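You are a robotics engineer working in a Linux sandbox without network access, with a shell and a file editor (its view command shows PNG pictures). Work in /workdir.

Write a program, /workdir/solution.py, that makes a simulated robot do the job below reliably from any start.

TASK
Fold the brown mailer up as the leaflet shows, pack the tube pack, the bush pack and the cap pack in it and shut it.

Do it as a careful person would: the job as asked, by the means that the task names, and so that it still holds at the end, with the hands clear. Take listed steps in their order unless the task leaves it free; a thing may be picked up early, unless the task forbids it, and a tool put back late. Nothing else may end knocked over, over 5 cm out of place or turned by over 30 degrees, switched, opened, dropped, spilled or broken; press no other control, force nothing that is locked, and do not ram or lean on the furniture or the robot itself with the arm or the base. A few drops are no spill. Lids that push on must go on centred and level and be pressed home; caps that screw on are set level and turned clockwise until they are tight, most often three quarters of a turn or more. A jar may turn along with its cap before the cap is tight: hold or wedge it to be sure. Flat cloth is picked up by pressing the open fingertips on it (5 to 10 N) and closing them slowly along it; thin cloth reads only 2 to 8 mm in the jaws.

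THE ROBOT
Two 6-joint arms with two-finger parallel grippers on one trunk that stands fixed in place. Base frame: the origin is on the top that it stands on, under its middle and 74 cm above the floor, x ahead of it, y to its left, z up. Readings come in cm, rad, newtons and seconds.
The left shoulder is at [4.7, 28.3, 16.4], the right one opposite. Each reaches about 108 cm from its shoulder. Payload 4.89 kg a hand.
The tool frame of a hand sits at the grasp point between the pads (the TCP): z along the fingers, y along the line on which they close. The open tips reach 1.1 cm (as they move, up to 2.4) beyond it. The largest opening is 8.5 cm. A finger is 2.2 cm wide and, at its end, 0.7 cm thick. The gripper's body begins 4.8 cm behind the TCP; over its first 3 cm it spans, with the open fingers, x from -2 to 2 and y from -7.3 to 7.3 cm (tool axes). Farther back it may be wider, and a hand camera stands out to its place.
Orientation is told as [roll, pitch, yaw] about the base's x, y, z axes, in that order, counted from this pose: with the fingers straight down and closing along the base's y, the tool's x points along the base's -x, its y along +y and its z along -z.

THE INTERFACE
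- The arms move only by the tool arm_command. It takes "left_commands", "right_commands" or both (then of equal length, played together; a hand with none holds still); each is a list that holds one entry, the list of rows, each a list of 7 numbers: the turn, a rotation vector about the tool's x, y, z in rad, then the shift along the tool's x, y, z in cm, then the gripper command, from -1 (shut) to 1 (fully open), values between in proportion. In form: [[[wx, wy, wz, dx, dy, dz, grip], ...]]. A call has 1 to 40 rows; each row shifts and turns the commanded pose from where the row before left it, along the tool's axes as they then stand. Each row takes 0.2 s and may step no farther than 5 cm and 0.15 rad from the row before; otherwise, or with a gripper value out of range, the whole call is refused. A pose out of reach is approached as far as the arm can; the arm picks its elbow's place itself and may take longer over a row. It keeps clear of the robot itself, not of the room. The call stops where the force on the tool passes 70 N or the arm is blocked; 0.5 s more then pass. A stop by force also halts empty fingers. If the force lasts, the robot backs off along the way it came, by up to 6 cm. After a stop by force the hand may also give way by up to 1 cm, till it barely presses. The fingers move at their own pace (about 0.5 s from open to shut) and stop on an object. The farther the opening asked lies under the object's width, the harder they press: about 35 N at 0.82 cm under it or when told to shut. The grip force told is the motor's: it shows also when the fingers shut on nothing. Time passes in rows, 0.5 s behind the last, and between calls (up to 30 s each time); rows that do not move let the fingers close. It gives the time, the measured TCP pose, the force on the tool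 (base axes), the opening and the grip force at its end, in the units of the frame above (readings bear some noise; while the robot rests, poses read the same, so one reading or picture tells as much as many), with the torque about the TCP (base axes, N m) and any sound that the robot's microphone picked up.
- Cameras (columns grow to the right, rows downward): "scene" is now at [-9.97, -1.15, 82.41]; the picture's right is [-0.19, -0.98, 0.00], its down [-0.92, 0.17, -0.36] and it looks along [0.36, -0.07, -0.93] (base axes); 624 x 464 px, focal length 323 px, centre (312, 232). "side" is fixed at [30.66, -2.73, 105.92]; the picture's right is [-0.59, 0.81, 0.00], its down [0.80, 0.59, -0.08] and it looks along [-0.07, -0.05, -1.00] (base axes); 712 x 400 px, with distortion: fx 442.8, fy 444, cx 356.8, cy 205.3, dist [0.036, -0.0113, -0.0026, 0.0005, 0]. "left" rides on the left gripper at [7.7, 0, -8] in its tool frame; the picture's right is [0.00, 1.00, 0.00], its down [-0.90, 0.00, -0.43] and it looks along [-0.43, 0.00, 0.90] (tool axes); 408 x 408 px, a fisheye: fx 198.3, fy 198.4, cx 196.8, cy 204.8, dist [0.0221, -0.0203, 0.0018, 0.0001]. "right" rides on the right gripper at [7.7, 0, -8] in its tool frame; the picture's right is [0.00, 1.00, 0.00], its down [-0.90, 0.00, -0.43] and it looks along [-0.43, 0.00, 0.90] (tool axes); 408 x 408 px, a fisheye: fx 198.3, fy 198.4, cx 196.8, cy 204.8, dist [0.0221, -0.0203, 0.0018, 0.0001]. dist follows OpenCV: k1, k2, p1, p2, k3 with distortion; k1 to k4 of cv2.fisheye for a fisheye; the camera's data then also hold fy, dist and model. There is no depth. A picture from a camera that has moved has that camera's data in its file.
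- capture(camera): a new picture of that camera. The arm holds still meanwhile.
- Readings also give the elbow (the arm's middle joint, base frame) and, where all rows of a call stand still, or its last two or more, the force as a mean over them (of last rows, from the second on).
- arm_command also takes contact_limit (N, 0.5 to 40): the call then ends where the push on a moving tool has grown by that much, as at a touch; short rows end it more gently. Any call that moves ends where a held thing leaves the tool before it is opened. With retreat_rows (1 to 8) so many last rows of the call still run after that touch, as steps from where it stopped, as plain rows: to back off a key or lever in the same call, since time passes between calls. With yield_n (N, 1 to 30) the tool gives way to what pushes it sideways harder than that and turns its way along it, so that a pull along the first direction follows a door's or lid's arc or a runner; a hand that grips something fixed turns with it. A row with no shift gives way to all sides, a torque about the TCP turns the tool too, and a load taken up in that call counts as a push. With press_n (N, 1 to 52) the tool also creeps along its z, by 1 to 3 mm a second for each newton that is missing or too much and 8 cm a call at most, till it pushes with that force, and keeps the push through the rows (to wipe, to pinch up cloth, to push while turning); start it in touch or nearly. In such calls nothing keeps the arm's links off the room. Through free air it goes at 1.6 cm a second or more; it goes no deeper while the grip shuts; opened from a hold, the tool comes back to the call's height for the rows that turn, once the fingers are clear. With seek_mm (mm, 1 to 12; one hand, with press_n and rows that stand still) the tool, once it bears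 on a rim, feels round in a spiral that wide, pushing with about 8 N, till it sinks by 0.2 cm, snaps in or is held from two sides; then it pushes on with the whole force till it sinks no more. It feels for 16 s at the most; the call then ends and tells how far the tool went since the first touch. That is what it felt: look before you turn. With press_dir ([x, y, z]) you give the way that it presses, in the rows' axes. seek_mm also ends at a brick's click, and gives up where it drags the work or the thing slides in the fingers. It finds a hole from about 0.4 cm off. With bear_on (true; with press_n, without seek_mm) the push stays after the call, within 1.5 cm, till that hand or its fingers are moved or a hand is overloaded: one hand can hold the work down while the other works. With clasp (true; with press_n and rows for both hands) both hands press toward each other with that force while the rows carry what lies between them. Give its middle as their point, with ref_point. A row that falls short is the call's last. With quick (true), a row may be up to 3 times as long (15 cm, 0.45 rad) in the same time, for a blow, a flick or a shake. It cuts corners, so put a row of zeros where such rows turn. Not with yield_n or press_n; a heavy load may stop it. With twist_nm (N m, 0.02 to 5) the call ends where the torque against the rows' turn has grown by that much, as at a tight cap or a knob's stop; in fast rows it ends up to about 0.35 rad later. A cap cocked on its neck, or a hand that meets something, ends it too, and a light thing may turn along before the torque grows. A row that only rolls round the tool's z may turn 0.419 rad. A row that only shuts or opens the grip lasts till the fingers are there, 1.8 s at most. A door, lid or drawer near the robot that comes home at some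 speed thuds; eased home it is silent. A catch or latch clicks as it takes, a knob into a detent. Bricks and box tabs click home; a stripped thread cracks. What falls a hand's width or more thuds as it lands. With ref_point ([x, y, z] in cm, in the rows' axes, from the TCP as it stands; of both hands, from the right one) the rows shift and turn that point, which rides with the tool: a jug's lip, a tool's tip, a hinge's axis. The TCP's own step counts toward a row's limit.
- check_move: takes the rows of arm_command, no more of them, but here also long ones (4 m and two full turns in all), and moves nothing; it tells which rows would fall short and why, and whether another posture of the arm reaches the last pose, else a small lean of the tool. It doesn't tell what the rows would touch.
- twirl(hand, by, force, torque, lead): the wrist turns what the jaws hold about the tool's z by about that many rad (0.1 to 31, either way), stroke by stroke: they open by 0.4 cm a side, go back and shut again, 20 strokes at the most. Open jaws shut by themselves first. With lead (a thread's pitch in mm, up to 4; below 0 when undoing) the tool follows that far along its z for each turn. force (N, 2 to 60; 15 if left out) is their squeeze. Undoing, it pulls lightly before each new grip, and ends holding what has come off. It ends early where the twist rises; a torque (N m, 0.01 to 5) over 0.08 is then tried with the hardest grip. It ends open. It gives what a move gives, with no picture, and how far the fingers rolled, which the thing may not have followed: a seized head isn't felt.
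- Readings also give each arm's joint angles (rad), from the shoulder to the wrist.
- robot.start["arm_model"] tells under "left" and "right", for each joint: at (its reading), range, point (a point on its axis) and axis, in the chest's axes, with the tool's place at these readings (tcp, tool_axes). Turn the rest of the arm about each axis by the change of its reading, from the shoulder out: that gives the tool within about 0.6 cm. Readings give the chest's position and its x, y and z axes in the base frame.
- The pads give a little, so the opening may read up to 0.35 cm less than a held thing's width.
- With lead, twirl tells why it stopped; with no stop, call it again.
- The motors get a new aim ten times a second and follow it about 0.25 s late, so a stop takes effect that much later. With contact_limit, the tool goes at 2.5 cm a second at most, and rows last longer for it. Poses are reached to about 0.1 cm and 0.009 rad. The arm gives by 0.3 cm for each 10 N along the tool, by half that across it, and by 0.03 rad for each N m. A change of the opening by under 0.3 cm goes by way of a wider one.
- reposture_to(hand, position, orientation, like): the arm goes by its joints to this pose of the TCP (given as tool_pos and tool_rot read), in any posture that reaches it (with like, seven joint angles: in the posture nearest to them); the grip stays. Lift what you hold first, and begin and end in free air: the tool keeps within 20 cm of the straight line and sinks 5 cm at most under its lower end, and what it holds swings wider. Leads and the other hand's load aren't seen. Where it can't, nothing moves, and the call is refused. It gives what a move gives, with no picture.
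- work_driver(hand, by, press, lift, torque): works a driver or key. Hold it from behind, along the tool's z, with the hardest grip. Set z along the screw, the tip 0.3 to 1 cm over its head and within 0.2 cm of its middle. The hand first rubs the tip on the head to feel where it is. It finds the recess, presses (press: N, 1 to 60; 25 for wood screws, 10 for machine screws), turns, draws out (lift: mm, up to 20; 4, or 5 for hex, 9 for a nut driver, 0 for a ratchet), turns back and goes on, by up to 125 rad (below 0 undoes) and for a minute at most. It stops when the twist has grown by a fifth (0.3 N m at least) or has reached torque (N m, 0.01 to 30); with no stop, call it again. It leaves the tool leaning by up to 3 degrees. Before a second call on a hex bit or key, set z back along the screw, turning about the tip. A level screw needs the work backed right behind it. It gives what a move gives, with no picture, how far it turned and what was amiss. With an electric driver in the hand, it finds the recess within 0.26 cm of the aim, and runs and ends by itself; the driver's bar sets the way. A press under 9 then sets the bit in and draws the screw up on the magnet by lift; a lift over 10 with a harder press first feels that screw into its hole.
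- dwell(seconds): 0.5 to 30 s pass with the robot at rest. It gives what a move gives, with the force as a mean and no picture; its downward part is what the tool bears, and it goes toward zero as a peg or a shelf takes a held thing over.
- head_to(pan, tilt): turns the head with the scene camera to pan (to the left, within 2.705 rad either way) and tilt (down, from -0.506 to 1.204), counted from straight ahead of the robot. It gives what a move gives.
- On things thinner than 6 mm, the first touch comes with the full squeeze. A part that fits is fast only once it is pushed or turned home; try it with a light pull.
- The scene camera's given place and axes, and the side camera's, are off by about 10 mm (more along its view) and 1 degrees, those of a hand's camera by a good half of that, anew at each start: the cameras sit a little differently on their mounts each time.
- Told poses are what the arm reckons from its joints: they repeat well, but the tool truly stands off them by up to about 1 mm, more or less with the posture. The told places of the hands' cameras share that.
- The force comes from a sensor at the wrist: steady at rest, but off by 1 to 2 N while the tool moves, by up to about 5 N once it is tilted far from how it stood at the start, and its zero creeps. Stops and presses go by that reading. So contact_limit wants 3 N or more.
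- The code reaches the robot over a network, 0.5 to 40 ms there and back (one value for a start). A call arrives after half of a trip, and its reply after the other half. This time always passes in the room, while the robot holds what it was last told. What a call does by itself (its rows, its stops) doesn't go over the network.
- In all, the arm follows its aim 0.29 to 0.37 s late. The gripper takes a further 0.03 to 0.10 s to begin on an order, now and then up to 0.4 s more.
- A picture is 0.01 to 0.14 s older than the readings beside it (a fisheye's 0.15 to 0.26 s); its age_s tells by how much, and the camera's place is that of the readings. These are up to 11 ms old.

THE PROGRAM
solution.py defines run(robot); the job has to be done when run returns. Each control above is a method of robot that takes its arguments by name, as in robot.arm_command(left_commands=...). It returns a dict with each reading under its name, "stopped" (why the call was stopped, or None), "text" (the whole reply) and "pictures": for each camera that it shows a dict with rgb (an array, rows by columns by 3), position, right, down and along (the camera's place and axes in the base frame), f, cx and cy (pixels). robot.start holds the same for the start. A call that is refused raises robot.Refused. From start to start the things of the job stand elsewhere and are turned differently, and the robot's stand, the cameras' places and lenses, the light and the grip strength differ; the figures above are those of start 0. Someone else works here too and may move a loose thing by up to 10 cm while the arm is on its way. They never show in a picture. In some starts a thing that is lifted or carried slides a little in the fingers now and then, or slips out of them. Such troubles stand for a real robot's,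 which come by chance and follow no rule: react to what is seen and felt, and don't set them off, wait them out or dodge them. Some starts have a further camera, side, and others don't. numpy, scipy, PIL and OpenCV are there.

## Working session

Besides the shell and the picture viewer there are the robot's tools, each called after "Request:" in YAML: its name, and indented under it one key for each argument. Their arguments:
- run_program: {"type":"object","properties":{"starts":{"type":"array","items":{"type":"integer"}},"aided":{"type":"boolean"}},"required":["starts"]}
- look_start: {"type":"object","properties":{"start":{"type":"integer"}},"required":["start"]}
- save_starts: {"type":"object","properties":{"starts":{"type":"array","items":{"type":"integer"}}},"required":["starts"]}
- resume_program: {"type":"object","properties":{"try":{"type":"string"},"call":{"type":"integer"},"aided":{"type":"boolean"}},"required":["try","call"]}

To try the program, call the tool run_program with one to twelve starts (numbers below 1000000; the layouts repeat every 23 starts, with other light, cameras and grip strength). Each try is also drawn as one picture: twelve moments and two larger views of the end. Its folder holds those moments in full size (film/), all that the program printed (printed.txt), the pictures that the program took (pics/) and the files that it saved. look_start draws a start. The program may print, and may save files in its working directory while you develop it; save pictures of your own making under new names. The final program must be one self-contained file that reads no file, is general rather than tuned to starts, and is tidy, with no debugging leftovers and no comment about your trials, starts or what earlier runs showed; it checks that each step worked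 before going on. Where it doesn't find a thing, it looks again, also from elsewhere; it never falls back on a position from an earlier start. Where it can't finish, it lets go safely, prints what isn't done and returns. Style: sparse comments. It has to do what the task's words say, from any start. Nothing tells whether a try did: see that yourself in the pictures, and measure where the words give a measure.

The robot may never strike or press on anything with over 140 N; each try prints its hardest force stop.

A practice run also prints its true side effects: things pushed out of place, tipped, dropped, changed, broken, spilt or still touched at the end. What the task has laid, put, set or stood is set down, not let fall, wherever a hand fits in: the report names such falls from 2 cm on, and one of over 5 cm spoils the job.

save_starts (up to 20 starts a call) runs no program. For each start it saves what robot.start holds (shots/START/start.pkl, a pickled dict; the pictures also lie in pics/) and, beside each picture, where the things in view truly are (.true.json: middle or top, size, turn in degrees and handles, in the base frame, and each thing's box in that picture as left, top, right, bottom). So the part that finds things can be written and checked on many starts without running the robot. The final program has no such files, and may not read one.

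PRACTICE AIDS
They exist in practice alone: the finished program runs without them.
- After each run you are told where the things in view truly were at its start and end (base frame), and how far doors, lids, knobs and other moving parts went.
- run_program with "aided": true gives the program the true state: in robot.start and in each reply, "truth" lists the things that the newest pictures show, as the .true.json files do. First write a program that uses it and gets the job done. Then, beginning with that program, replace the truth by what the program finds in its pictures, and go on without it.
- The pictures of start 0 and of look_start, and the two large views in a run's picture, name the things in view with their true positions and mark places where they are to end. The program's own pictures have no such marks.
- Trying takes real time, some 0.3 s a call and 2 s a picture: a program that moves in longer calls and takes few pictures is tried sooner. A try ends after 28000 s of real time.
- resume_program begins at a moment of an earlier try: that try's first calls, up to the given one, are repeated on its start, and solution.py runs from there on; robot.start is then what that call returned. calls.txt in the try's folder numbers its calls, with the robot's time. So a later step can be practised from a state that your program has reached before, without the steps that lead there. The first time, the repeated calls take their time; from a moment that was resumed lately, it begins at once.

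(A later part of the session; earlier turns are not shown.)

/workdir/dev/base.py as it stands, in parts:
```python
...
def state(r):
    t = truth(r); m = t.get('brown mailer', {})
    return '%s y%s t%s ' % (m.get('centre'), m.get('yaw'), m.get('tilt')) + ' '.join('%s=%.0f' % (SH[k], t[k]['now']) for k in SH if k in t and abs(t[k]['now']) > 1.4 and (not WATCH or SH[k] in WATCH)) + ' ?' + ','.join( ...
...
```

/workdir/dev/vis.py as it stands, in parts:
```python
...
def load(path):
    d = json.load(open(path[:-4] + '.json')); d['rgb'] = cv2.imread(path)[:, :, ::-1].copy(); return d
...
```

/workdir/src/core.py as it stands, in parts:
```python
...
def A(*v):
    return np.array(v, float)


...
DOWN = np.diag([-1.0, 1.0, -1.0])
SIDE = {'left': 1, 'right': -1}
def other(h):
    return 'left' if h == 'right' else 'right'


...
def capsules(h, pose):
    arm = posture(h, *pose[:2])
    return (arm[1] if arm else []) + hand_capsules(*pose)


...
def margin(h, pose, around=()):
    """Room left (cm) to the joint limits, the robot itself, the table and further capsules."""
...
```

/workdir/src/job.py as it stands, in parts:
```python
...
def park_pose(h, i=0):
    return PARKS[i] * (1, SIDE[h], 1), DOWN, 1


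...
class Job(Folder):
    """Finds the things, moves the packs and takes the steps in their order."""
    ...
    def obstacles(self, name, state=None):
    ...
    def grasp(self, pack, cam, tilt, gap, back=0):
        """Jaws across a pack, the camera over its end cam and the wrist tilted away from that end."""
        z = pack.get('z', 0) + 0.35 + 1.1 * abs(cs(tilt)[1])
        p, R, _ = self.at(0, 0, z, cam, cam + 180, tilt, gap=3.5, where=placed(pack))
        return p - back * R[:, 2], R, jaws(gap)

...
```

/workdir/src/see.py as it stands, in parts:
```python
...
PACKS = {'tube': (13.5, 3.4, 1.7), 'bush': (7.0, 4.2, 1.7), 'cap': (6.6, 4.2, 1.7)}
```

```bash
cat > mk.sh <<'E'
#!/bin/bash
cd /workdir/src; cat core.py see.py view.py job.py "$@" > ../solution.py
E
cat > x1.py <<'E'
_views = Eyes.views
K = [0]
def _devviews(s):
    s.bot.wait(0.5); pics = {}; seen = {}; things = {}; robot = s.robot
    class Keep:
        def capture(_, camera):
            r = robot.capture(camera=camera); pics[camera] = dict(r['pictures'][camera]); seen.update(true_state(r)); things.update(truth(r)); return r
    s.robot = Keep(); wait = s.bot.wait; s.bot.wait = lambda t: None
    try: V = _views(s)
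    finally: s.robot = robot; s.bot.wait = wait
    robot.things.update(things); robot.seen = seen
    pickle.dump(dict(pics=pics, seen=seen, known=dict(robot.known), things=things, expect=dict(JOB.state), packs=dict(JOB.packs), clicks=dict(JOB.clicks), mounts=s.mounts, greys=s.greys, poses={h: s.bot.pose(h) for h in SIDE}, n=robot.n), open('look%02d.pkl' % K[0], 'wb')); K[0] += 1
    return V
Eyes.views = _devviews
_track = track_mailer
def track_mailer(views, state, unsure=(), mounts=None):
    match, s = _track(views, state, unsure, mounts); r = JOB.robot; T = r.known
    if len(views) > 1:
        if 'x' in T: msg = 'err %.2f,%.2f,%.1f ' % (s['x'] - T['x'], s['y'] - T['y'], wrap(s['yaw'] - T['yaw'])) + ' '.join('%s %.0f/%.0f' % (short(n), s.get(n, 0), T[n]) for n in r.seen if n not in ('x', 'y', 'yaw') and n[0] not in ('top',) and abs(s.get(n, 0) - T[n]) > 9)
        else: msg = '%.1f,%.1f,%.0f' % placed(s)
        log('#%d look %d q%.2f' % (r.n, K[0] - 1, match), msg, ' '.join('?%s=%.0f' % (short(n), s[n]) for n in unsure), r.news())
    return match, s
_find = find_pack
def find_pack(name, views, near=None, reach=12):
    s = _find(name, views, near, reach); t = JOB.robot.things.get(name + ' pack')
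    log('   find', name, K[0] - 1, s and '%.1f,%.1f,%.0f' % placed(s), s and t and 'err %.2f,%.2f,%.1f z%.1f' % (s['x'] - t['centre'][0], s['y'] - t['centre'][1], wrap(s['yaw'] - t['yaw'], 180), t['centre'][2]))
    return s
_stuck = Stuck.__init__
def _devstuck(s, *a): _stuck(s, *a); log('   STUCK', *a)
Stuck.__init__ = _devstuck
_plan = Job.plan_carry
def _devplan(s, name, *a):
    t = time.time(); p = _plan(s, name, *a); log('   plan', name, p and {k: (np.round(placed(v), 1).tolist() if k == 'goal' else v) for k, v in p.items()}, '%.1fs' % (time.time() - t)); return p
Job.plan_carry = _devplan
_step = Job.step
def _devstep(s, words, action, done, *unsure):
    def act():
        pickle.dump(dict(state=s.state, packs=s.packs, clicks=s.clicks, mounts=s.eyes.mounts, greys=s.eyes.greys, holds=list(s.holds), cmd=s.bot.cmd, ground=getattr(s, 'ground', 0)), open('at%03d.pkl' % s.robot.n, 'wb'))
        log('== %s try %d #%d t=%.0f' % (words, s.retry, s.robot.n, s.bot.last.get('clock', 0))); action()
    _step(s, words, act, done, *unsure)
Job.step = _devstep
def main(robot):
    global JOB
    robot.things = {}; robot.seen = {}; JOB = Job(robot)
    try: JOB.run(); log('DONE t=%.0f' % JOB.bot.last['clock'])
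    except Stuck: log('FAILED', JOB.todo); JOB.back_off()
E
python3 - <<'E'
s=open('/workdir/src/fake.py').read()
a=s.index("for n in (range(23)")
s=s[:a]+'''class FakeEyes:
    def __init__(s,*a): s.mounts={}; s.greys={}
    def views(s): return []
Eyes=FakeEyes
def look(s,*u): s.views=[]
Folder.look=look
Folder.check_pinch=lambda s,h: None
def survey(s):
    s.bot.move({h: [s.at(22, -33, 20, 0, 300, 15, m=m, where=(0, 0, 90))] for h, m in SIDE.items()})
    t=truth(s.robot.start); s.state={k:v for k,v in true_state(s.robot.start).items() if k in('x','y','yaw')}
    s.packs={n:dict(x=t[n+' pack']['centre'][0],y=t[n+' pack']['centre'][1],yaw=t[n+' pack']['yaw']) for n in PACKS}
Job.survey=survey
def find_pack(name,views,near=None,reach=0): return dict(JOB.packs[name])
_pb=Job.push_back
def pb(s,name):
    _pb(s,name); p=s.at(0,4,0,0)[0]; s.packs[name].update(x=p[0],y=p[1])
Job.push_back=pb
Bot.opening=lambda s,h: s.last[h+'_opening']+(1.2 if getattr(globals().get('JOB'),'carrying',None)==h else 0)
Bot.force=lambda s,h: A(0,0,0)
Job.step=_step if QUIET else _devstep
'''+s[a:]
s=s.replace("s.r['text']=''","s.r['text']='heard: click, click'").replace("s.r=dict(s.start)","s.r=dict(s.start,text='')")
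s=s.replace("sys.stdout\"))","sys.stdout\").replace('pickle.dump(','(lambda *a: 0)(').replace(\"open('at%03d.pkl' % s.robot.n, 'wb')\",'0'))")
open('/workdir/src/fake.py','w').write(s)
E
./mk.sh dev.py x1.py; time python3 fake.py 0,3,9 2>&1 | cut -c1-220
```

```text
start 0
   plan tube None 0.0s
   plan tube None 0.3s
   STUCK the tube pack is out of reach
   plan tube None 0.0s
   plan tube None 0.3s
   STUCK the tube pack is out of reach
   plan tube None 0.0s
   plan tube None 0.3s
   STUCK the tube pack is out of reach
   plan tube None 0.0s
   plan tube None 0.3s
   STUCK the tube pack is out of reach
   STUCK the tube pack is out of reach
FAILED pack the tube pack
real 3
time 283
start 3
   plan cap {'hand': 'left', 'idle': 0, 'start': 0, 'cam': 0, 'tilt': 30, 'goal': [28, 34, 180], 'route': 0} 0.2s
   plan tube None 0.1s
   plan tube {'hand': 'right', 'idle': 0, 'start': 0, 'cam': 180, 'tilt': 15, 'goal': [26, -32, 0], 'route': 0} 0.1s
   plan tube {'hand': 'left', 'idle': 1, 'start': 0, 'cam': 0, 'tilt': 0, 'goal': [29.8, -0.0, 90.0], 'route': 2} 0.1s
   plan bush None 0.1s
   plan bush {'hand': 'right', 'idle': 2, 'start': 0, 'cam': 180, 'tilt': 15, 'goal': [12, 22, 180], 'route': 2} 1.0s
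   plan bush None 0.1s
   STUCK the bush pack is out of reach
   plan bush None 0.1s
   plan bush {'hand': 'right', 'idle': 2, 'start': 0, 'cam': 180, 'tilt': 30, 'goal': [12, 22, 180], 'route': 0} 0.5s
   plan bush None 0.1s
   STUCK the bush pack is out of reach
   plan bush None 0.1s
   plan bush {'hand': 'right', 'idle': 2, 'start': 0, 'cam': 180, 'tilt': 30, 'goal': [12, 22, 180], 'route': 0} 0.5s
   plan bush None 0.1s
   STUCK the bush pack is out of reach
   plan bush None 0.1s
   plan bush {'hand': 'right', 'idle': 2, 'start': 0, 'cam': 180, 'tilt': 30, 'goal': [12, 22, 180], 'route': 0} 0.5s
   plan bush None 0.1s
   STUCK the bush pack is out of reach
   STUCK the bush pack is out of reach
FAILED pack the bush pack
real 7
time 492
start 9
   plan bush {'hand': 'right', 'idle': 0, 'start': 0, 'cam': 0, 'tilt': 30, 'goal': [30, -34, 270], 'route': 0} 0.7s
   MARGIN grab+2 right 18 19 -1.7 [32.3 23.1  9.5]
   MARGIN grab+2 left 18 19 -1.7 [38. 30. 30.]
   MARGIN grab+3 right 0 4 -1.7 [32.3 23.1  9.5]
   MARGIN grab+4 right 0 8 -0.1 [32.3 23.1  3.2]
   plan tube None 0.1s
   plan tube None 0.4s
   STUCK the tube pack is out of reach
   plan tube None 0.1s
   plan tube None 0.3s
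   STUCK the tube pack is out of reach
   plan tube None 0.1s
   plan tube None 0.4s
   STUCK the tube pack is out of reach
   plan tube None 0.1s
   plan tube None 0.3s
   STUCK the tube pack is out of reach
   STUCK the tube pack is out of reach
FAILED pack the tube pack
real 6
time 356
real	0m16.428s
user	0m16.313s
sys	0m0.109s
```

```bash
cd /workdir/src; cat > ../dev/t5.py <<'E'
src='/workdir/src/'
exec(''.join(open(src+f).read() for f in ('core.py','see.py','view.py','job.py')))
j=Job.__new__(Job); j.packs={}; j.clicks={1:2,-1:2}
j.state=dict(x=29.5,y=0,yaw=90,front=85,back=86,**{}); j.state.update({(n,m):90 for n in ('outer','top','inner','front ear','back ear') for m in (1,-1)})
box_=j.obstacles('x')
h='right'
for tilt in (0,20,42):
    print('tilt',tilt,'(number of 12 headings that fit, right hand)')
    print('   '+''.join('%4d'%y for y in range(60,-64,-4)))
    for x in range(40,-4,-4):
        row=''
        for y in range(60,-64,-4):
            n=0
            for cam in range(0,360,30):
                g=[j.grasp(dict(x=x,y=y,yaw=0),cam,tilt,6,b) for b in (0,8)]
                n+=any(min(margin(h,p,box_+capsules('left',park_pose('left',i))) for p in g)>0.2 for i in (1,2))
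            row+='%4s'%(n or '.')
        print('%3d'%x+row)
E
python3 ../dev/t5.py
```

```text
tilt 0 (number of 12 headings that fit, right hand)
     60  56  52  48  44  40  36  32  28  24  20  16  12   8   4   0  -4  -8 -12 -16 -20 -24 -28 -32 -36 -40 -44 -48 -52 -56 -60
 40   .   .   .   .   .  11  11  11  11  12  12   8   6   2   2   2   2   2   6   8  12  12  11  11  12  12  11  11  12  12  12
 36   .   .   .   .   .  11  11  11  11  11  11   4   .   .   .   .   .   .   .   4  12  12  11  11  12  12  11  11  12  12  11
 32   .   .   .   .  11  11  11  11  11  11  10   .   .   .   .   .   .   .   .   2  11  12  11  12  12  11  11  12  12  11  11
 28   .   .   .   .  11  11  10   9   8   9   .   .   .   .   .   .   .   .   .   .   6  11  11   .   .   .   .   .   .  11  12
 24   .   .   .   .   .   .   .   .   .   3   .   .   .   .   .   .   .   .   .   .   .   .   .   .   .   .   .   .   .   .   .
 20   .   .   .   .   .   .   .   .   .   1   .   .   .   .   .   .   .   .   .   .   3   .   .   .   .   .   .   .   .   .   .
 16   .   .   .   .   .   .   .   .   .   .   .   .   .   .   .   2   .   3   3   5   .   .   .   .   .   .   .   .   .   .   .
 12   .   .   .   .   .   .   .   .   .   .   .   .   .   .   .   .   1   6   9  10   .   .   .   .   .   .   .   .   .   .   .
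  8   .   .   .   .   .   .   .   .   3   .   .   .   .   .   .   .   .   3   9  11   .   .   .   .   .   .   .   .   .   .   .
  4   .   .   .   .   .   .   .   .   8  12  12  12   .   .   .   .   .   2  10  11   .   .   .   .   .   .   .   .   .   .   .
  0   .   .   .   .   .   .   .   3  10  11  11   .   .   .   .   .   .   1   7  12   .   .   .   .   .   .   .   .   .   .   .
tilt 20 (number of 12 headings that fit, right hand)
     60  56  52  48  44  40  36  32  28  24  20  16  12   8   4   0  -4  -8 -12 -16 -20 -24 -28 -32 -36 -40 -44 -48 -52 -56 -60
 40   .   .   .   1   3   5   6   8  10  11  10   6   3   2   1   1   1   2   3   7  12  12  11  10  10   9  10  10  10  12  12
 36   .   .   .   3   4   5   6   8  11  10   9   4   2   .   .   .   .   .   2   4  12  11   9   8   8   8   8   8   9   9  10
 32   .   .   .   2   3   3   4   7   7   7   8   3   .   .   .   .   .   .   .   3   9   9   8   8   7   7   7   7   7   8   9
 28   .   .   1   2   3   4   4   7   6   5   5   1   .   .   .   1   .   .   .   1   4   6   7   6   6   5   5   6   6   7   8
 24   .   .   1   2   2   3   3   1   .   3   2   .   .   .   .   .   .   .   .   .   2   3   5   4   3   2   2   3   4   6   6
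 20   .   .   .   1   2   1   .   .   .   1   1   .   .   .   .   .   .   .   .   .   1   2   3   1   .   .   .   .   2   3   5
 16   .   .   .   .   .   .   .   .   .   .   1   1   .   .   .   .   1   2   1   2   2   4   2   .   .   .   .   .   .   1   4
 12   .   .   .   .   .   .   .   .   .   2   3   2   1   .   1   .   1   2   4   3   6   3   .   .   .   .   .   .   .   .   3
  8   .   .   .   .   .   .   .   .   2   2   4   3   2   1   .   .   .   2   6   7   5   2   .   .   .   .   .   .   .   .   2
  4   .   .   .   .   .   .   .   .   2   3   4   4   2   2   .   .   .   1   6   6   5   2   .   .   .   .   .   .   .   .   2
  0   .   .   .   .   .   .   .   2   3   6   6   4   3   .   .   .   .   1   1   5   6   3   .   .   .   .   .   .   .   .   3
tilt 42 (number of 12 headings that fit, right hand)
     60  56  52  48  44  40  36  32  28  24  20  16  12   8   4   0  -4  -8 -12 -16 -20 -24 -28 -32 -36 -40 -44 -48 -52 -56 -60
 40   .   .   1   2   2   3   3   3   3   5   4   4   5   4   3   3   3   4   5   5   6   7   9   8   8   9   9   8   8   9   9
 36   .   .   1   2   2   3   3   3   4   5   2   3   4   .   .   .   .   .   4   4   5   7   7   8   8   7   8   8   8   9   9
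 32   .   .   2   2   3   2   2   2   3   3   2   3   1   .   .   .   .   .   1   2   3   6   7   7   7   7   7   7   7   7   8
 28   .   .   1   1   2   2   2   3   3   3   3   2   1   .   .   .   .   .   .   1   3   5   5   6   6   6   6   6   7   7   8
 24   .   .   1   2   2   1   2   2   2   3   3   1   .   .   .   .   .   .   .   1   3   4   3   4   5   4   5   5   5   6   7
 20   .   .   .   2   2   1   2   .   1   2   4   1   .   .   .   .   1   .   1   .   3   2   3   3   4   3   4   4   5   5   6
 16   .   .   .   1   1   1   .   .   1   2   2   1   2   1   .   .   .   .   1   1   2   2   3   2   2   .   .   2   3   4   5
 12   .   .   .   .   .   .   .   .   1   1   2   1   2   1   1   .   .   .   1   .   2   2   3   1   .   .   .   .   2   4   5
  8   .   .   .   .   .   .   .   .   .   1   1   3   2   2   .   .   .   .   1   1   2   2   2   .   .   .   .   .   .   3   4
  4   .   .   .   .   .   .   .   .   .   1   .   1   1   2   .   .   .   1   .   2   3   3   3   .   .   .   .   .   .   4   5
  0   .   .   .   .   .   .   .   .   .   .   .   1   1   2   .   .   .   .   2   3   3   4   3   2   .   .   .   .   2   4   5
```

```bash
cd /workdir/src; cat > ../dev/t6.py <<'E'
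src='/workdir/src/'
exec(''.join(open(src+f).read() for f in ('core.py','see.py','view.py','job.py')))
import glob,json
j=Job.__new__(Job); j.packs={}; j.clicks={1:0,-1:0}
j.state=dict(x=29.5,y=0,yaw=90,front=85,back=86); j.state.update({(n,m):90 for n in ('outer','top','inner','front ear','back ear') for m in (1,-1)})
box_=j.obstacles('x')
PK=[(38,30,30),(58,30,40),(50,52,30),(34,78,30),(8,86,30),(55,10,45)]
for n in range(23):
    T={}
    for k in (n+46,n+23,n):
        for f in glob.glob(f'/workdir/shots/{k}/pics/*.true.json'):
            for t in json.load(open(f))['things']: T[t['name']]=t
    out='%2d'%n
    for p in PACKS:
        if p+' pack' not in T: out+=' | ?'; continue
        t=T[p+' pack']; pk=dict(x=t['centre'][0],y=t['centre'][1],yaw=t['yaw']); res=[]
        for ar in ([],box_):
            best=(-99,)
            for tilt,i,h,cam in product((0,15,-15,30,42,52),range(len(PK)),SIDE,(0,180)):
                o=other(h); mm=min(margin(h,j.grasp(pk,cam,tilt,7,b),ar+capsules(o,(A(*PK[i])*(1,SIDE[o],1),DOWN,1))) for b in (0,7))
                best=max(best,(min(mm,1.5)-0.01*abs(tilt)-0.05*i,h[0],tilt,i))
            res.append('%4.1f %s%3d p%d'%best)
        out+=' | %s %3.0f,%3.0f %s /%s'%(p[0],pk['x'],pk['y'],*res)
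    print(out)
E
python3 ../dev/t6.py
```

```text
 0 | t  18,-35  1.0 l-15 p1 / 1.0 l-15 p1 | b  12, 20  1.4 r  0 p3 / 1.4 l 15 p0 | c   3, 26  1.4 r  0 p3 / 1.4 r  0 p3
 1 | t  22,-38  1.3 l 15 p1 / 1.3 l 15 p1 | b  24, 34  1.4 r  0 p1 / 1.4 r  0 p1 | c   7, 28  1.2 r 15 p4 / 0.9 r  0 p4
 2 | t  26,-45  1.4 l  0 p1 / 1.4 l  0 p1 | b  22, 29  1.5 r  0 p0 / 1.5 r  0 p0 | c   6, 29  1.3 r  0 p4 / 1.3 r  0 p4
 3 | t  28,-39  1.4 l  0 p1 / 1.4 l  0 p1 | b   7, 20  1.4 r  0 p3 / 1.2 r-15 p2 | c  23, 28  1.4 r  0 p1 / 1.4 r  0 p1
 4 | t  23,-56  1.4 r 15 p0 / 1.4 r 15 p0 | b  23, 32  1.4 r  0 p1 / 1.4 r  0 p1 | c  28, 23  1.5 l  0 p0 / 1.5 l  0 p0
 5 | t  22,-27  1.5 l  0 p0 / 1.5 l  0 p0 | b  25, 40  1.4 r  0 p1 / 1.4 r  0 p1 | c  34, 32  1.5 l  0 p0 / 1.5 l  0 p0
 6 | t  15,-30  1.3 l-15 p1 / 1.3 l-15 p1 | b  28, 36  1.4 r  0 p1 / 1.4 r  0 p1 | c  17, 36 -1.4 r 15 p1 /-1.4 r 15 p1
 7 | t  20,-45  1.3 l 15 p1 / 1.3 l 15 p1 | b  19, 25  1.3 r  0 p4 / 1.3 r-15 p1 | c   6, 23  1.4 r  0 p3 / 1.2 r 15 p3
 8 | t  23,-44  1.4 l  0 p1 / 1.4 l  0 p1 | b  26, 30  1.4 r  0 p1 / 1.4 r  0 p1 | c  15, 32  1.2 r-15 p4 / 1.2 r-15 p4
 9 | t  26, 38  1.4 r  0 p1 / 1.4 r  0 p1 | b  10,-21  1.4 l  0 p3 / 1.2 r 30 p0 | c  17,-33  0.7 l 42 p4 /-0.2 l-15 p1
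10 | t   0,-27  1.4 l  0 p3 / 1.4 l  0 p3 | b  21, 31  1.5 r  0 p0 / 1.5 r  0 p0 | c   0, 29  1.2 r-15 p2 / 1.2 r-15 p2
11 | t  19,-41  1.2 l 30 p0 / 0.5 l-15 p0 | b  30, 41  1.4 r  0 p1 / 1.4 r  0 p1 | c  30, 30  1.4 r  0 p1 / 1.4 r  0 p1
12 | t  34,-45  1.5 r  0 p0 / 1.5 r  0 p0 | b  24, 43  1.4 r  0 p1 / 1.4 r  0 p1 | c  35, 29  1.5 l  0 p0 / 1.5 l  0 p0
13 | t  29,-27  1.5 r  0 p0 / 1.5 r  0 p0 | b  23, 36  1.4 r  0 p1 / 1.4 r  0 p1 | c  33, 43  1.4 r  0 p1 / 1.4 l  0 p0
14 | t  20,-38  0.7 l 15 p1 / 0.5 l  0 p5 | b  34, 34  1.5 l  0 p0 / 1.5 l  0 p0 | c   9, 24  1.4 r  0 p3 / 1.2 l 30 p0
15 | t  27,-54  1.4 r 15 p0 / 1.4 r 15 p0 | b  15, 21  1.4 r  0 p3 / 1.2 r 15 p4 | c  31, 18  1.5 r  0 p0 /-0.7 l  0 p0
16 | t  27,-60  1.5 r  0 p0 / 1.5 r  0 p0 | b  23, 17  1.5 r  0 p0 /-1.0 r 52 p0 | c   9, 16  1.4 r  0 p2 / 1.4 l 15 p0
17 | t  30,-36  1.4 l  0 p1 / 1.4 l  0 p1 | b  35, 41  1.5 l  0 p0 / 1.5 l  0 p0 | c  18, 31  1.3 r-15 p1 / 1.3 r-15 p1
18 | t  24, 44  1.4 r  0 p1 / 1.4 r  0 p1 | b  19,-31  1.2 l  0 p5 / 1.2 l  0 p5 | c  32,-16  1.5 r  0 p0 /-2.5 r 52 p0
19 | t  23,-36  1.4 l  0 p1 / 1.4 l  0 p1 | b  31, 33  1.4 r  0 p1 / 1.4 r  0 p1 | c   8, 29 -0.4 r 42 p3 /-0.4 r 42 p3
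20 | t  27, 36  1.4 r  0 p1 / 1.4 r  0 p1 | b  30,-14  1.5 r  0 p0 / 0.9 l 52 p1 | c  15,-28  1.3 l  0 p4 / 1.3 l  0 p4
21 | t  25,-44  1.4 l  0 p1 / 1.4 l  0 p1 | b   4, 24  1.4 r  0 p3 / 1.4 r  0 p3 | c  19, 30  1.3 r  0 p4 / 1.3 r  0 p4
22 | t  22,-30  1.5 l  0 p0 / 1.5 l  0 p0 | b  20, 36  0.7 r 15 p1 / 0.7 r 15 p1 | c  33, 34  1.5 l  0 p0 / 1.5 l  0 p0
```

```bash
cd /workdir/src; wc -l *.py; cat core.py
```

```text
  240 core.py
   57 dev.py
   48 fake.py
  807 job.py
   82 see.py
  221 view.py
   46 x1.py
   16 x2.py
 1517 total
"""Fold a FEFCO 0427 mailer, pack three small packs in it and shut it. Lengths in cm, angles in degrees."""
import re
from itertools import product

import cv2
import numpy as np
from scipy.spatial import cKDTree
from scipy.spatial.transform import Rotation as Rot


class Stuck(Exception):
    """A step could not be done."""


def A(*v):
    return np.array(v, float)


def unit(v):
    return np.asarray(v, float) / np.linalg.norm(v)


def cs(deg):
    return np.cos(np.radians(deg)), np.sin(np.radians(deg))


def rot(axis, deg):
    x, y, z = unit(axis)
    K = np.array([[0, -z, y], [z, 0, -x], [-y, x, 0]])
    c, s = cs(deg)
    return np.eye(3) + s * K + (1 - c) * K @ K


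def wrap(deg, period=360):
    return (deg + period / 2) % period - period / 2


X, Y, UP = np.eye(3)
DOWN = np.diag([-1.0, 1.0, -1.0])
SIDE = {'left': 1, 'right': -1}


def other(h):
    return 'left' if h == 'right' else 'right'


def jaws(cm):
    return float(np.clip(cm / 4.25 - 1, -1, 1))


def tip_len(grip):
    return float(np.interp(grip, [-1, -0.5, 0, 0.5, 1], [2.4, 2.33, 2.1, 1.7, 1.1]))


def by_tips(p, R, gap):
    """A pose is (TCP, axes, grip); this one is given by its fingertips."""
    return p - R[:, 2] * tip_len(jaws(gap)), R, jaws(gap)


def shifted(pose, d):
    return pose[0] + d, pose[1], pose[2]


# ---------------------------------------------------------------- arms

LIMITS = np.array([[-2.967, 2.967], [-1.658, 1.955], [0.035, 2.862], [-1.152, 4.765], [-2.967, 2.967], [-3.054, 3.054]])
POST = [(A(0, 0, 0), A(0, 0, 5), 4.5), (A(-7, 0, 10), A(5, 0, 10), 3), (A(-1, 0, 10), A(-14, 0, 75), 2.5)]


def posture(h, p, R):
    """Joint angles (elbow up) and link capsules for a tool pose, or None."""
    mirror = A(1, -SIDE[h], 1)
    z, x = R[:, 2] * mirror, R[:, 0] * mirror
    w, base = p * mirror - 24.22 * z, A(6, -42, 16.4)
    d = w - base
    r2 = d[0] ** 2 + d[1] ** 2 - 13.4 ** 2
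    if r2 < 1:
        return None
    q1 = np.arctan2(d[1], d[0]) - np.arctan2(13.4, np.sqrt(r2))
    f, n = A(np.cos(q1), np.sin(q1), 0), A(-np.sin(q1), np.cos(q1), 0)
    q5 = np.arccos(np.clip(z @ n, -1, 1))
    k = np.cross(z, n) / max(np.sin(q5), 1e-6)
    c = w - 10 * k
    a, b = (c - base) @ f, c[2] - base[2]
    cq = (a * a + b * b - 42.5 ** 2 - 39.2 ** 2) / (2 * 42.5 * 39.2)
    if abs(cq) > 1:
        return None
    q3 = np.arccos(cq)
    q2 = np.arctan2(a, b) - np.arctan2(39.2 * np.sin(q3), 42.5 + 39.2 * cq)
    q4 = (q2 + q3 + np.arctan2(k[2], k @ f) - 1.8 + np.pi) % (2 * np.pi) + 1.8 - np.pi
    q6 = np.arctan2(np.cross(-k, x) @ z, -k @ x)
    e = base + 42.5 * (np.sin(q2) * f + np.cos(q2) * UP)
    links = [(base - 10 * UP, base + 2 * UP, 6), (base + 3.8 * n, base + 15.8 * n, 6), (base + 13.8 * n, e + 13.8 * n, 5),
             (e + 2.7 * n, e + 14.7 * n, 5.5), (e + 0.7 * n, c - 12.7 * n, 3.8), (c - 14.7 * n, c - 0.7 * n, 4),
             (c - k, c + 11 * k, 4), (w - 2 * z, w + 12 * z, 4)]
    return A(q1, q2, q3, q4, q5, q6), [(u * mirror, v * mirror, r) for u, v, r in links]


def hand_capsules(p, R, grip):
    g = (grip + 1) * 2.125
    parts = [((0, -1.5, -12), (0, -1.5, -8), 3), ((0, 1.5, -12), (0, 1.5, -8), 3), ((7.7, 0, -10), (4, 0, -13), 2.2)]
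    for s in (-1, 1):
        parts += [((0, s * 4.3, -8), (0, s * (g + 1.8), -3), 1.8),
                  ((0, s * (g + 0.3), -2), (0, s * (g + 0.3), 1.2 - 0.3 * g), 1.1)]
    return [(p + R @ A(*a), p + R @ A(*b), r) for a, b, r in parts]


def capsules(h, pose):
    arm = posture(h, *pose[:2])
    return (arm[1] if arm else []) + hand_capsules(*pose)


def gaps(U, V):
    """Clearances between two lists of capsules."""
    a, b, r = (np.array(x)[:, None] for x in zip(*U))
    c, d, q = (np.array(x)[None] for x in zip(*V))
    u, v, w = b - a, d - c, a - c
    uu, vv, uv = (u * u).sum(-1) + 1e-9, (v * v).sum(-1) + 1e-9, (u * v).sum(-1)
    uw, vw = (u * w).sum(-1), (v * w).sum(-1)
    s = np.clip((uv * vw - vv * uw) / (uu * vv - uv * uv + 1e-9), 0, 1)
    t = np.clip((uv * s + vw) / vv, 0, 1)
    s = np.clip((uv * t - uw) / uu, 0, 1)
    return np.linalg.norm(w + s[..., None] * u - t[..., None] * v, axis=-1) - r - q


def margin(h, pose, around=()):
    """Room left (cm) to the joint limits, the robot itself, the table and further capsules."""
    arm = posture(h, *pose[:2])
    if arm is None:
        return -50.0
    q, c = arm[0], arm[1] + hand_capsules(*pose)
    own = gaps(c[5:], c[:5])
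    return min(20 * np.minimum(q - LIMITS[:, 0], LIMITS[:, 1] - q).min() - 0.6, 20 * (min(q[4], np.pi - q[4]) - 0.3),
               own[:3, :3].min() - 4.3, own[3:, :3].min() - 3.7, own[3:, 4].min() - 3,
               gaps(c, POST + list(around)).min() - 1, min(min(a[2], b[2]) - r for a, b, r in c[4:11]) - 0.5)


class Leg:
    """Straight piece of a tool path; it rolls the way round that keeps the last joint in its range."""

    def __init__(self, h, a, b):
        self.a, self.b = a, b
        Q = a[1].T @ b[1]
        n = np.cross(UP, Q[:, 2])
        self.swing = n / (np.linalg.norm(n) + 1e-12) * np.arccos(np.clip(Q[2, 2], -1, 1))
        Q = Rot.from_rotvec(-self.swing).as_matrix() @ Q
        self.roll = np.arctan2(Q[1, 0], Q[0, 0])
        if abs(self.roll) > 0.3:
            arms = [posture(h, *self.at(f)[:2]) for f in np.linspace(0, 1, 7)]
            if all(arms) and np.abs(np.diff([q[5] for q, _ in arms])).max() > 3:
                self.roll -= np.copysign(2 * np.pi, self.roll)

    def at(self, f):
        R = Rot.from_rotvec(self.swing * f) * Rot.from_rotvec(UP * self.roll * f)
        return self.a[0] + (self.b[0] - self.a[0]) * f, self.a[1] @ R.as_matrix(), float(self.b[2])

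    def rows(self, step, turn):
        need = max(np.linalg.norm(self.b[0] - self.a[0]) / step, np.hypot(np.linalg.norm(self.swing), self.roll) / turn)
        return max(1, int(np.ceil(need - 1e-6)))


def path_margin(h, way, around=(), enough=-50):
    least = 50
    for a, b in zip(way, way[1:]):
        leg = Leg(h, a, b)
        for f in np.linspace(1, 0, leg.rows(4, 0.35), endpoint=False):
            least = min(least, margin(h, leg.at(f), around))
            if least < enough:
                return least
    return least


class Bot:
    """Moves the hands along lists of poses and keeps track of what they were told."""

    def __init__(self, robot):
        self.robot, self.last, self.heard = robot, robot.start, ''
        self.cmd = {h: self.pose(h) for h in SIDE}

    def pose(self, h):
        R = Rot.from_euler('xyz', self.last[h + '_tool_rot']).as_matrix() @ DOWN
        return A(*self.last[h + '_tool_pos']), R, jaws(self.opening(h))

    def opening(self, h):
        return self.last[h + '_opening']

    def force(self, h):
        return A(*self.last[h + '_ft_force'])

    def wait(self, seconds):
        self.last = self.robot.dwell(seconds=seconds)
        self.heard += ''.join(re.findall(r'heard:.*', self.last['text']))

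    def over(self, h, pose, z):
        """Way to a pose that crosses over at height z or above."""
        now = self.cmd[h]
        return [shifted(now, UP * max(0, z - now[0][2])), shifted(pose, UP * max(0, z - pose[0][2])), pose]

    def go(self, h, way, **kw):
        self.move({h: way}, **kw)

    def move(self, ways, step=5.0, turn=0.145, **kw):
        path = {h: [self.cmd[h]] for h in ways}
        for i in range(max(map(len, ways.values()))):
            legs = {h: Leg(h, path[h][-1], way[min(i, len(way) - 1)]) for h, way in ways.items()}
            n = max(leg.rows(step, turn) for leg in legs.values())
            for h, leg in legs.items():
                path[h] += [leg.at(j / n) for j in range(1, n + 1)]
        self.play(path, **kw)
        for h in ways:
            p, R, _ = self.pose(h)
            off = np.linalg.norm(p - self.cmd[h][0])
            if off > 2.2 or np.linalg.norm(self.force(h)) < 2.5 and (
                    off > 0.22 or Rot.from_matrix(R.T @ self.cmd[h][1]).magnitude() > 0.02):
                self.cmd[h] = p, R, self.cmd[h][2]
            if off > 2.2:
                raise Stuck('the %s hand fell short of its aim' % h)

    def play(self, path, **kw):
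        def row(a, b):
            return [*map(float, Rot.from_matrix(a[1].T @ b[1]).as_rotvec()), *map(float, a[1].T @ (b[0] - a[0])), b[2]]

        while (n := min(40, len(next(iter(path.values()))) - 1)) > 0:
            rows = {h + '_commands': [[row(P[i], P[i + 1]) for i in range(n)]] for h, P in path.items()}
            self.last = self.robot.arm_command(**rows, **kw)
            self.heard += ''.join(re.findall(r'heard:.*', self.last['text']))
            why = self.last['stopped']
            if not why:
                self.cmd.update({h: P[n] for h, P in path.items()})
                path = {h: P[n:] for h, P in path.items()}
                continue
            n = min(n, int((re.findall(r'row (\d+)', why) or [n])[0]))
            overload = 'passed its limit' in why
            for h in SIDE if overload else path:
                self.cmd[h] = *self.pose(h)[:2], (path[h][n] if h in path else self.cmd[h])[2]
            if 'held thing' not in why:
                if overload or 'contact_limit' not in kw:
                    raise Stuck('a hand was blocked')
                return
            path = {h: [Leg(h, self.cmd[h], P[n]).at(f / 4) for f in range(4)] + P[n:] for h, P in path.items()}
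```

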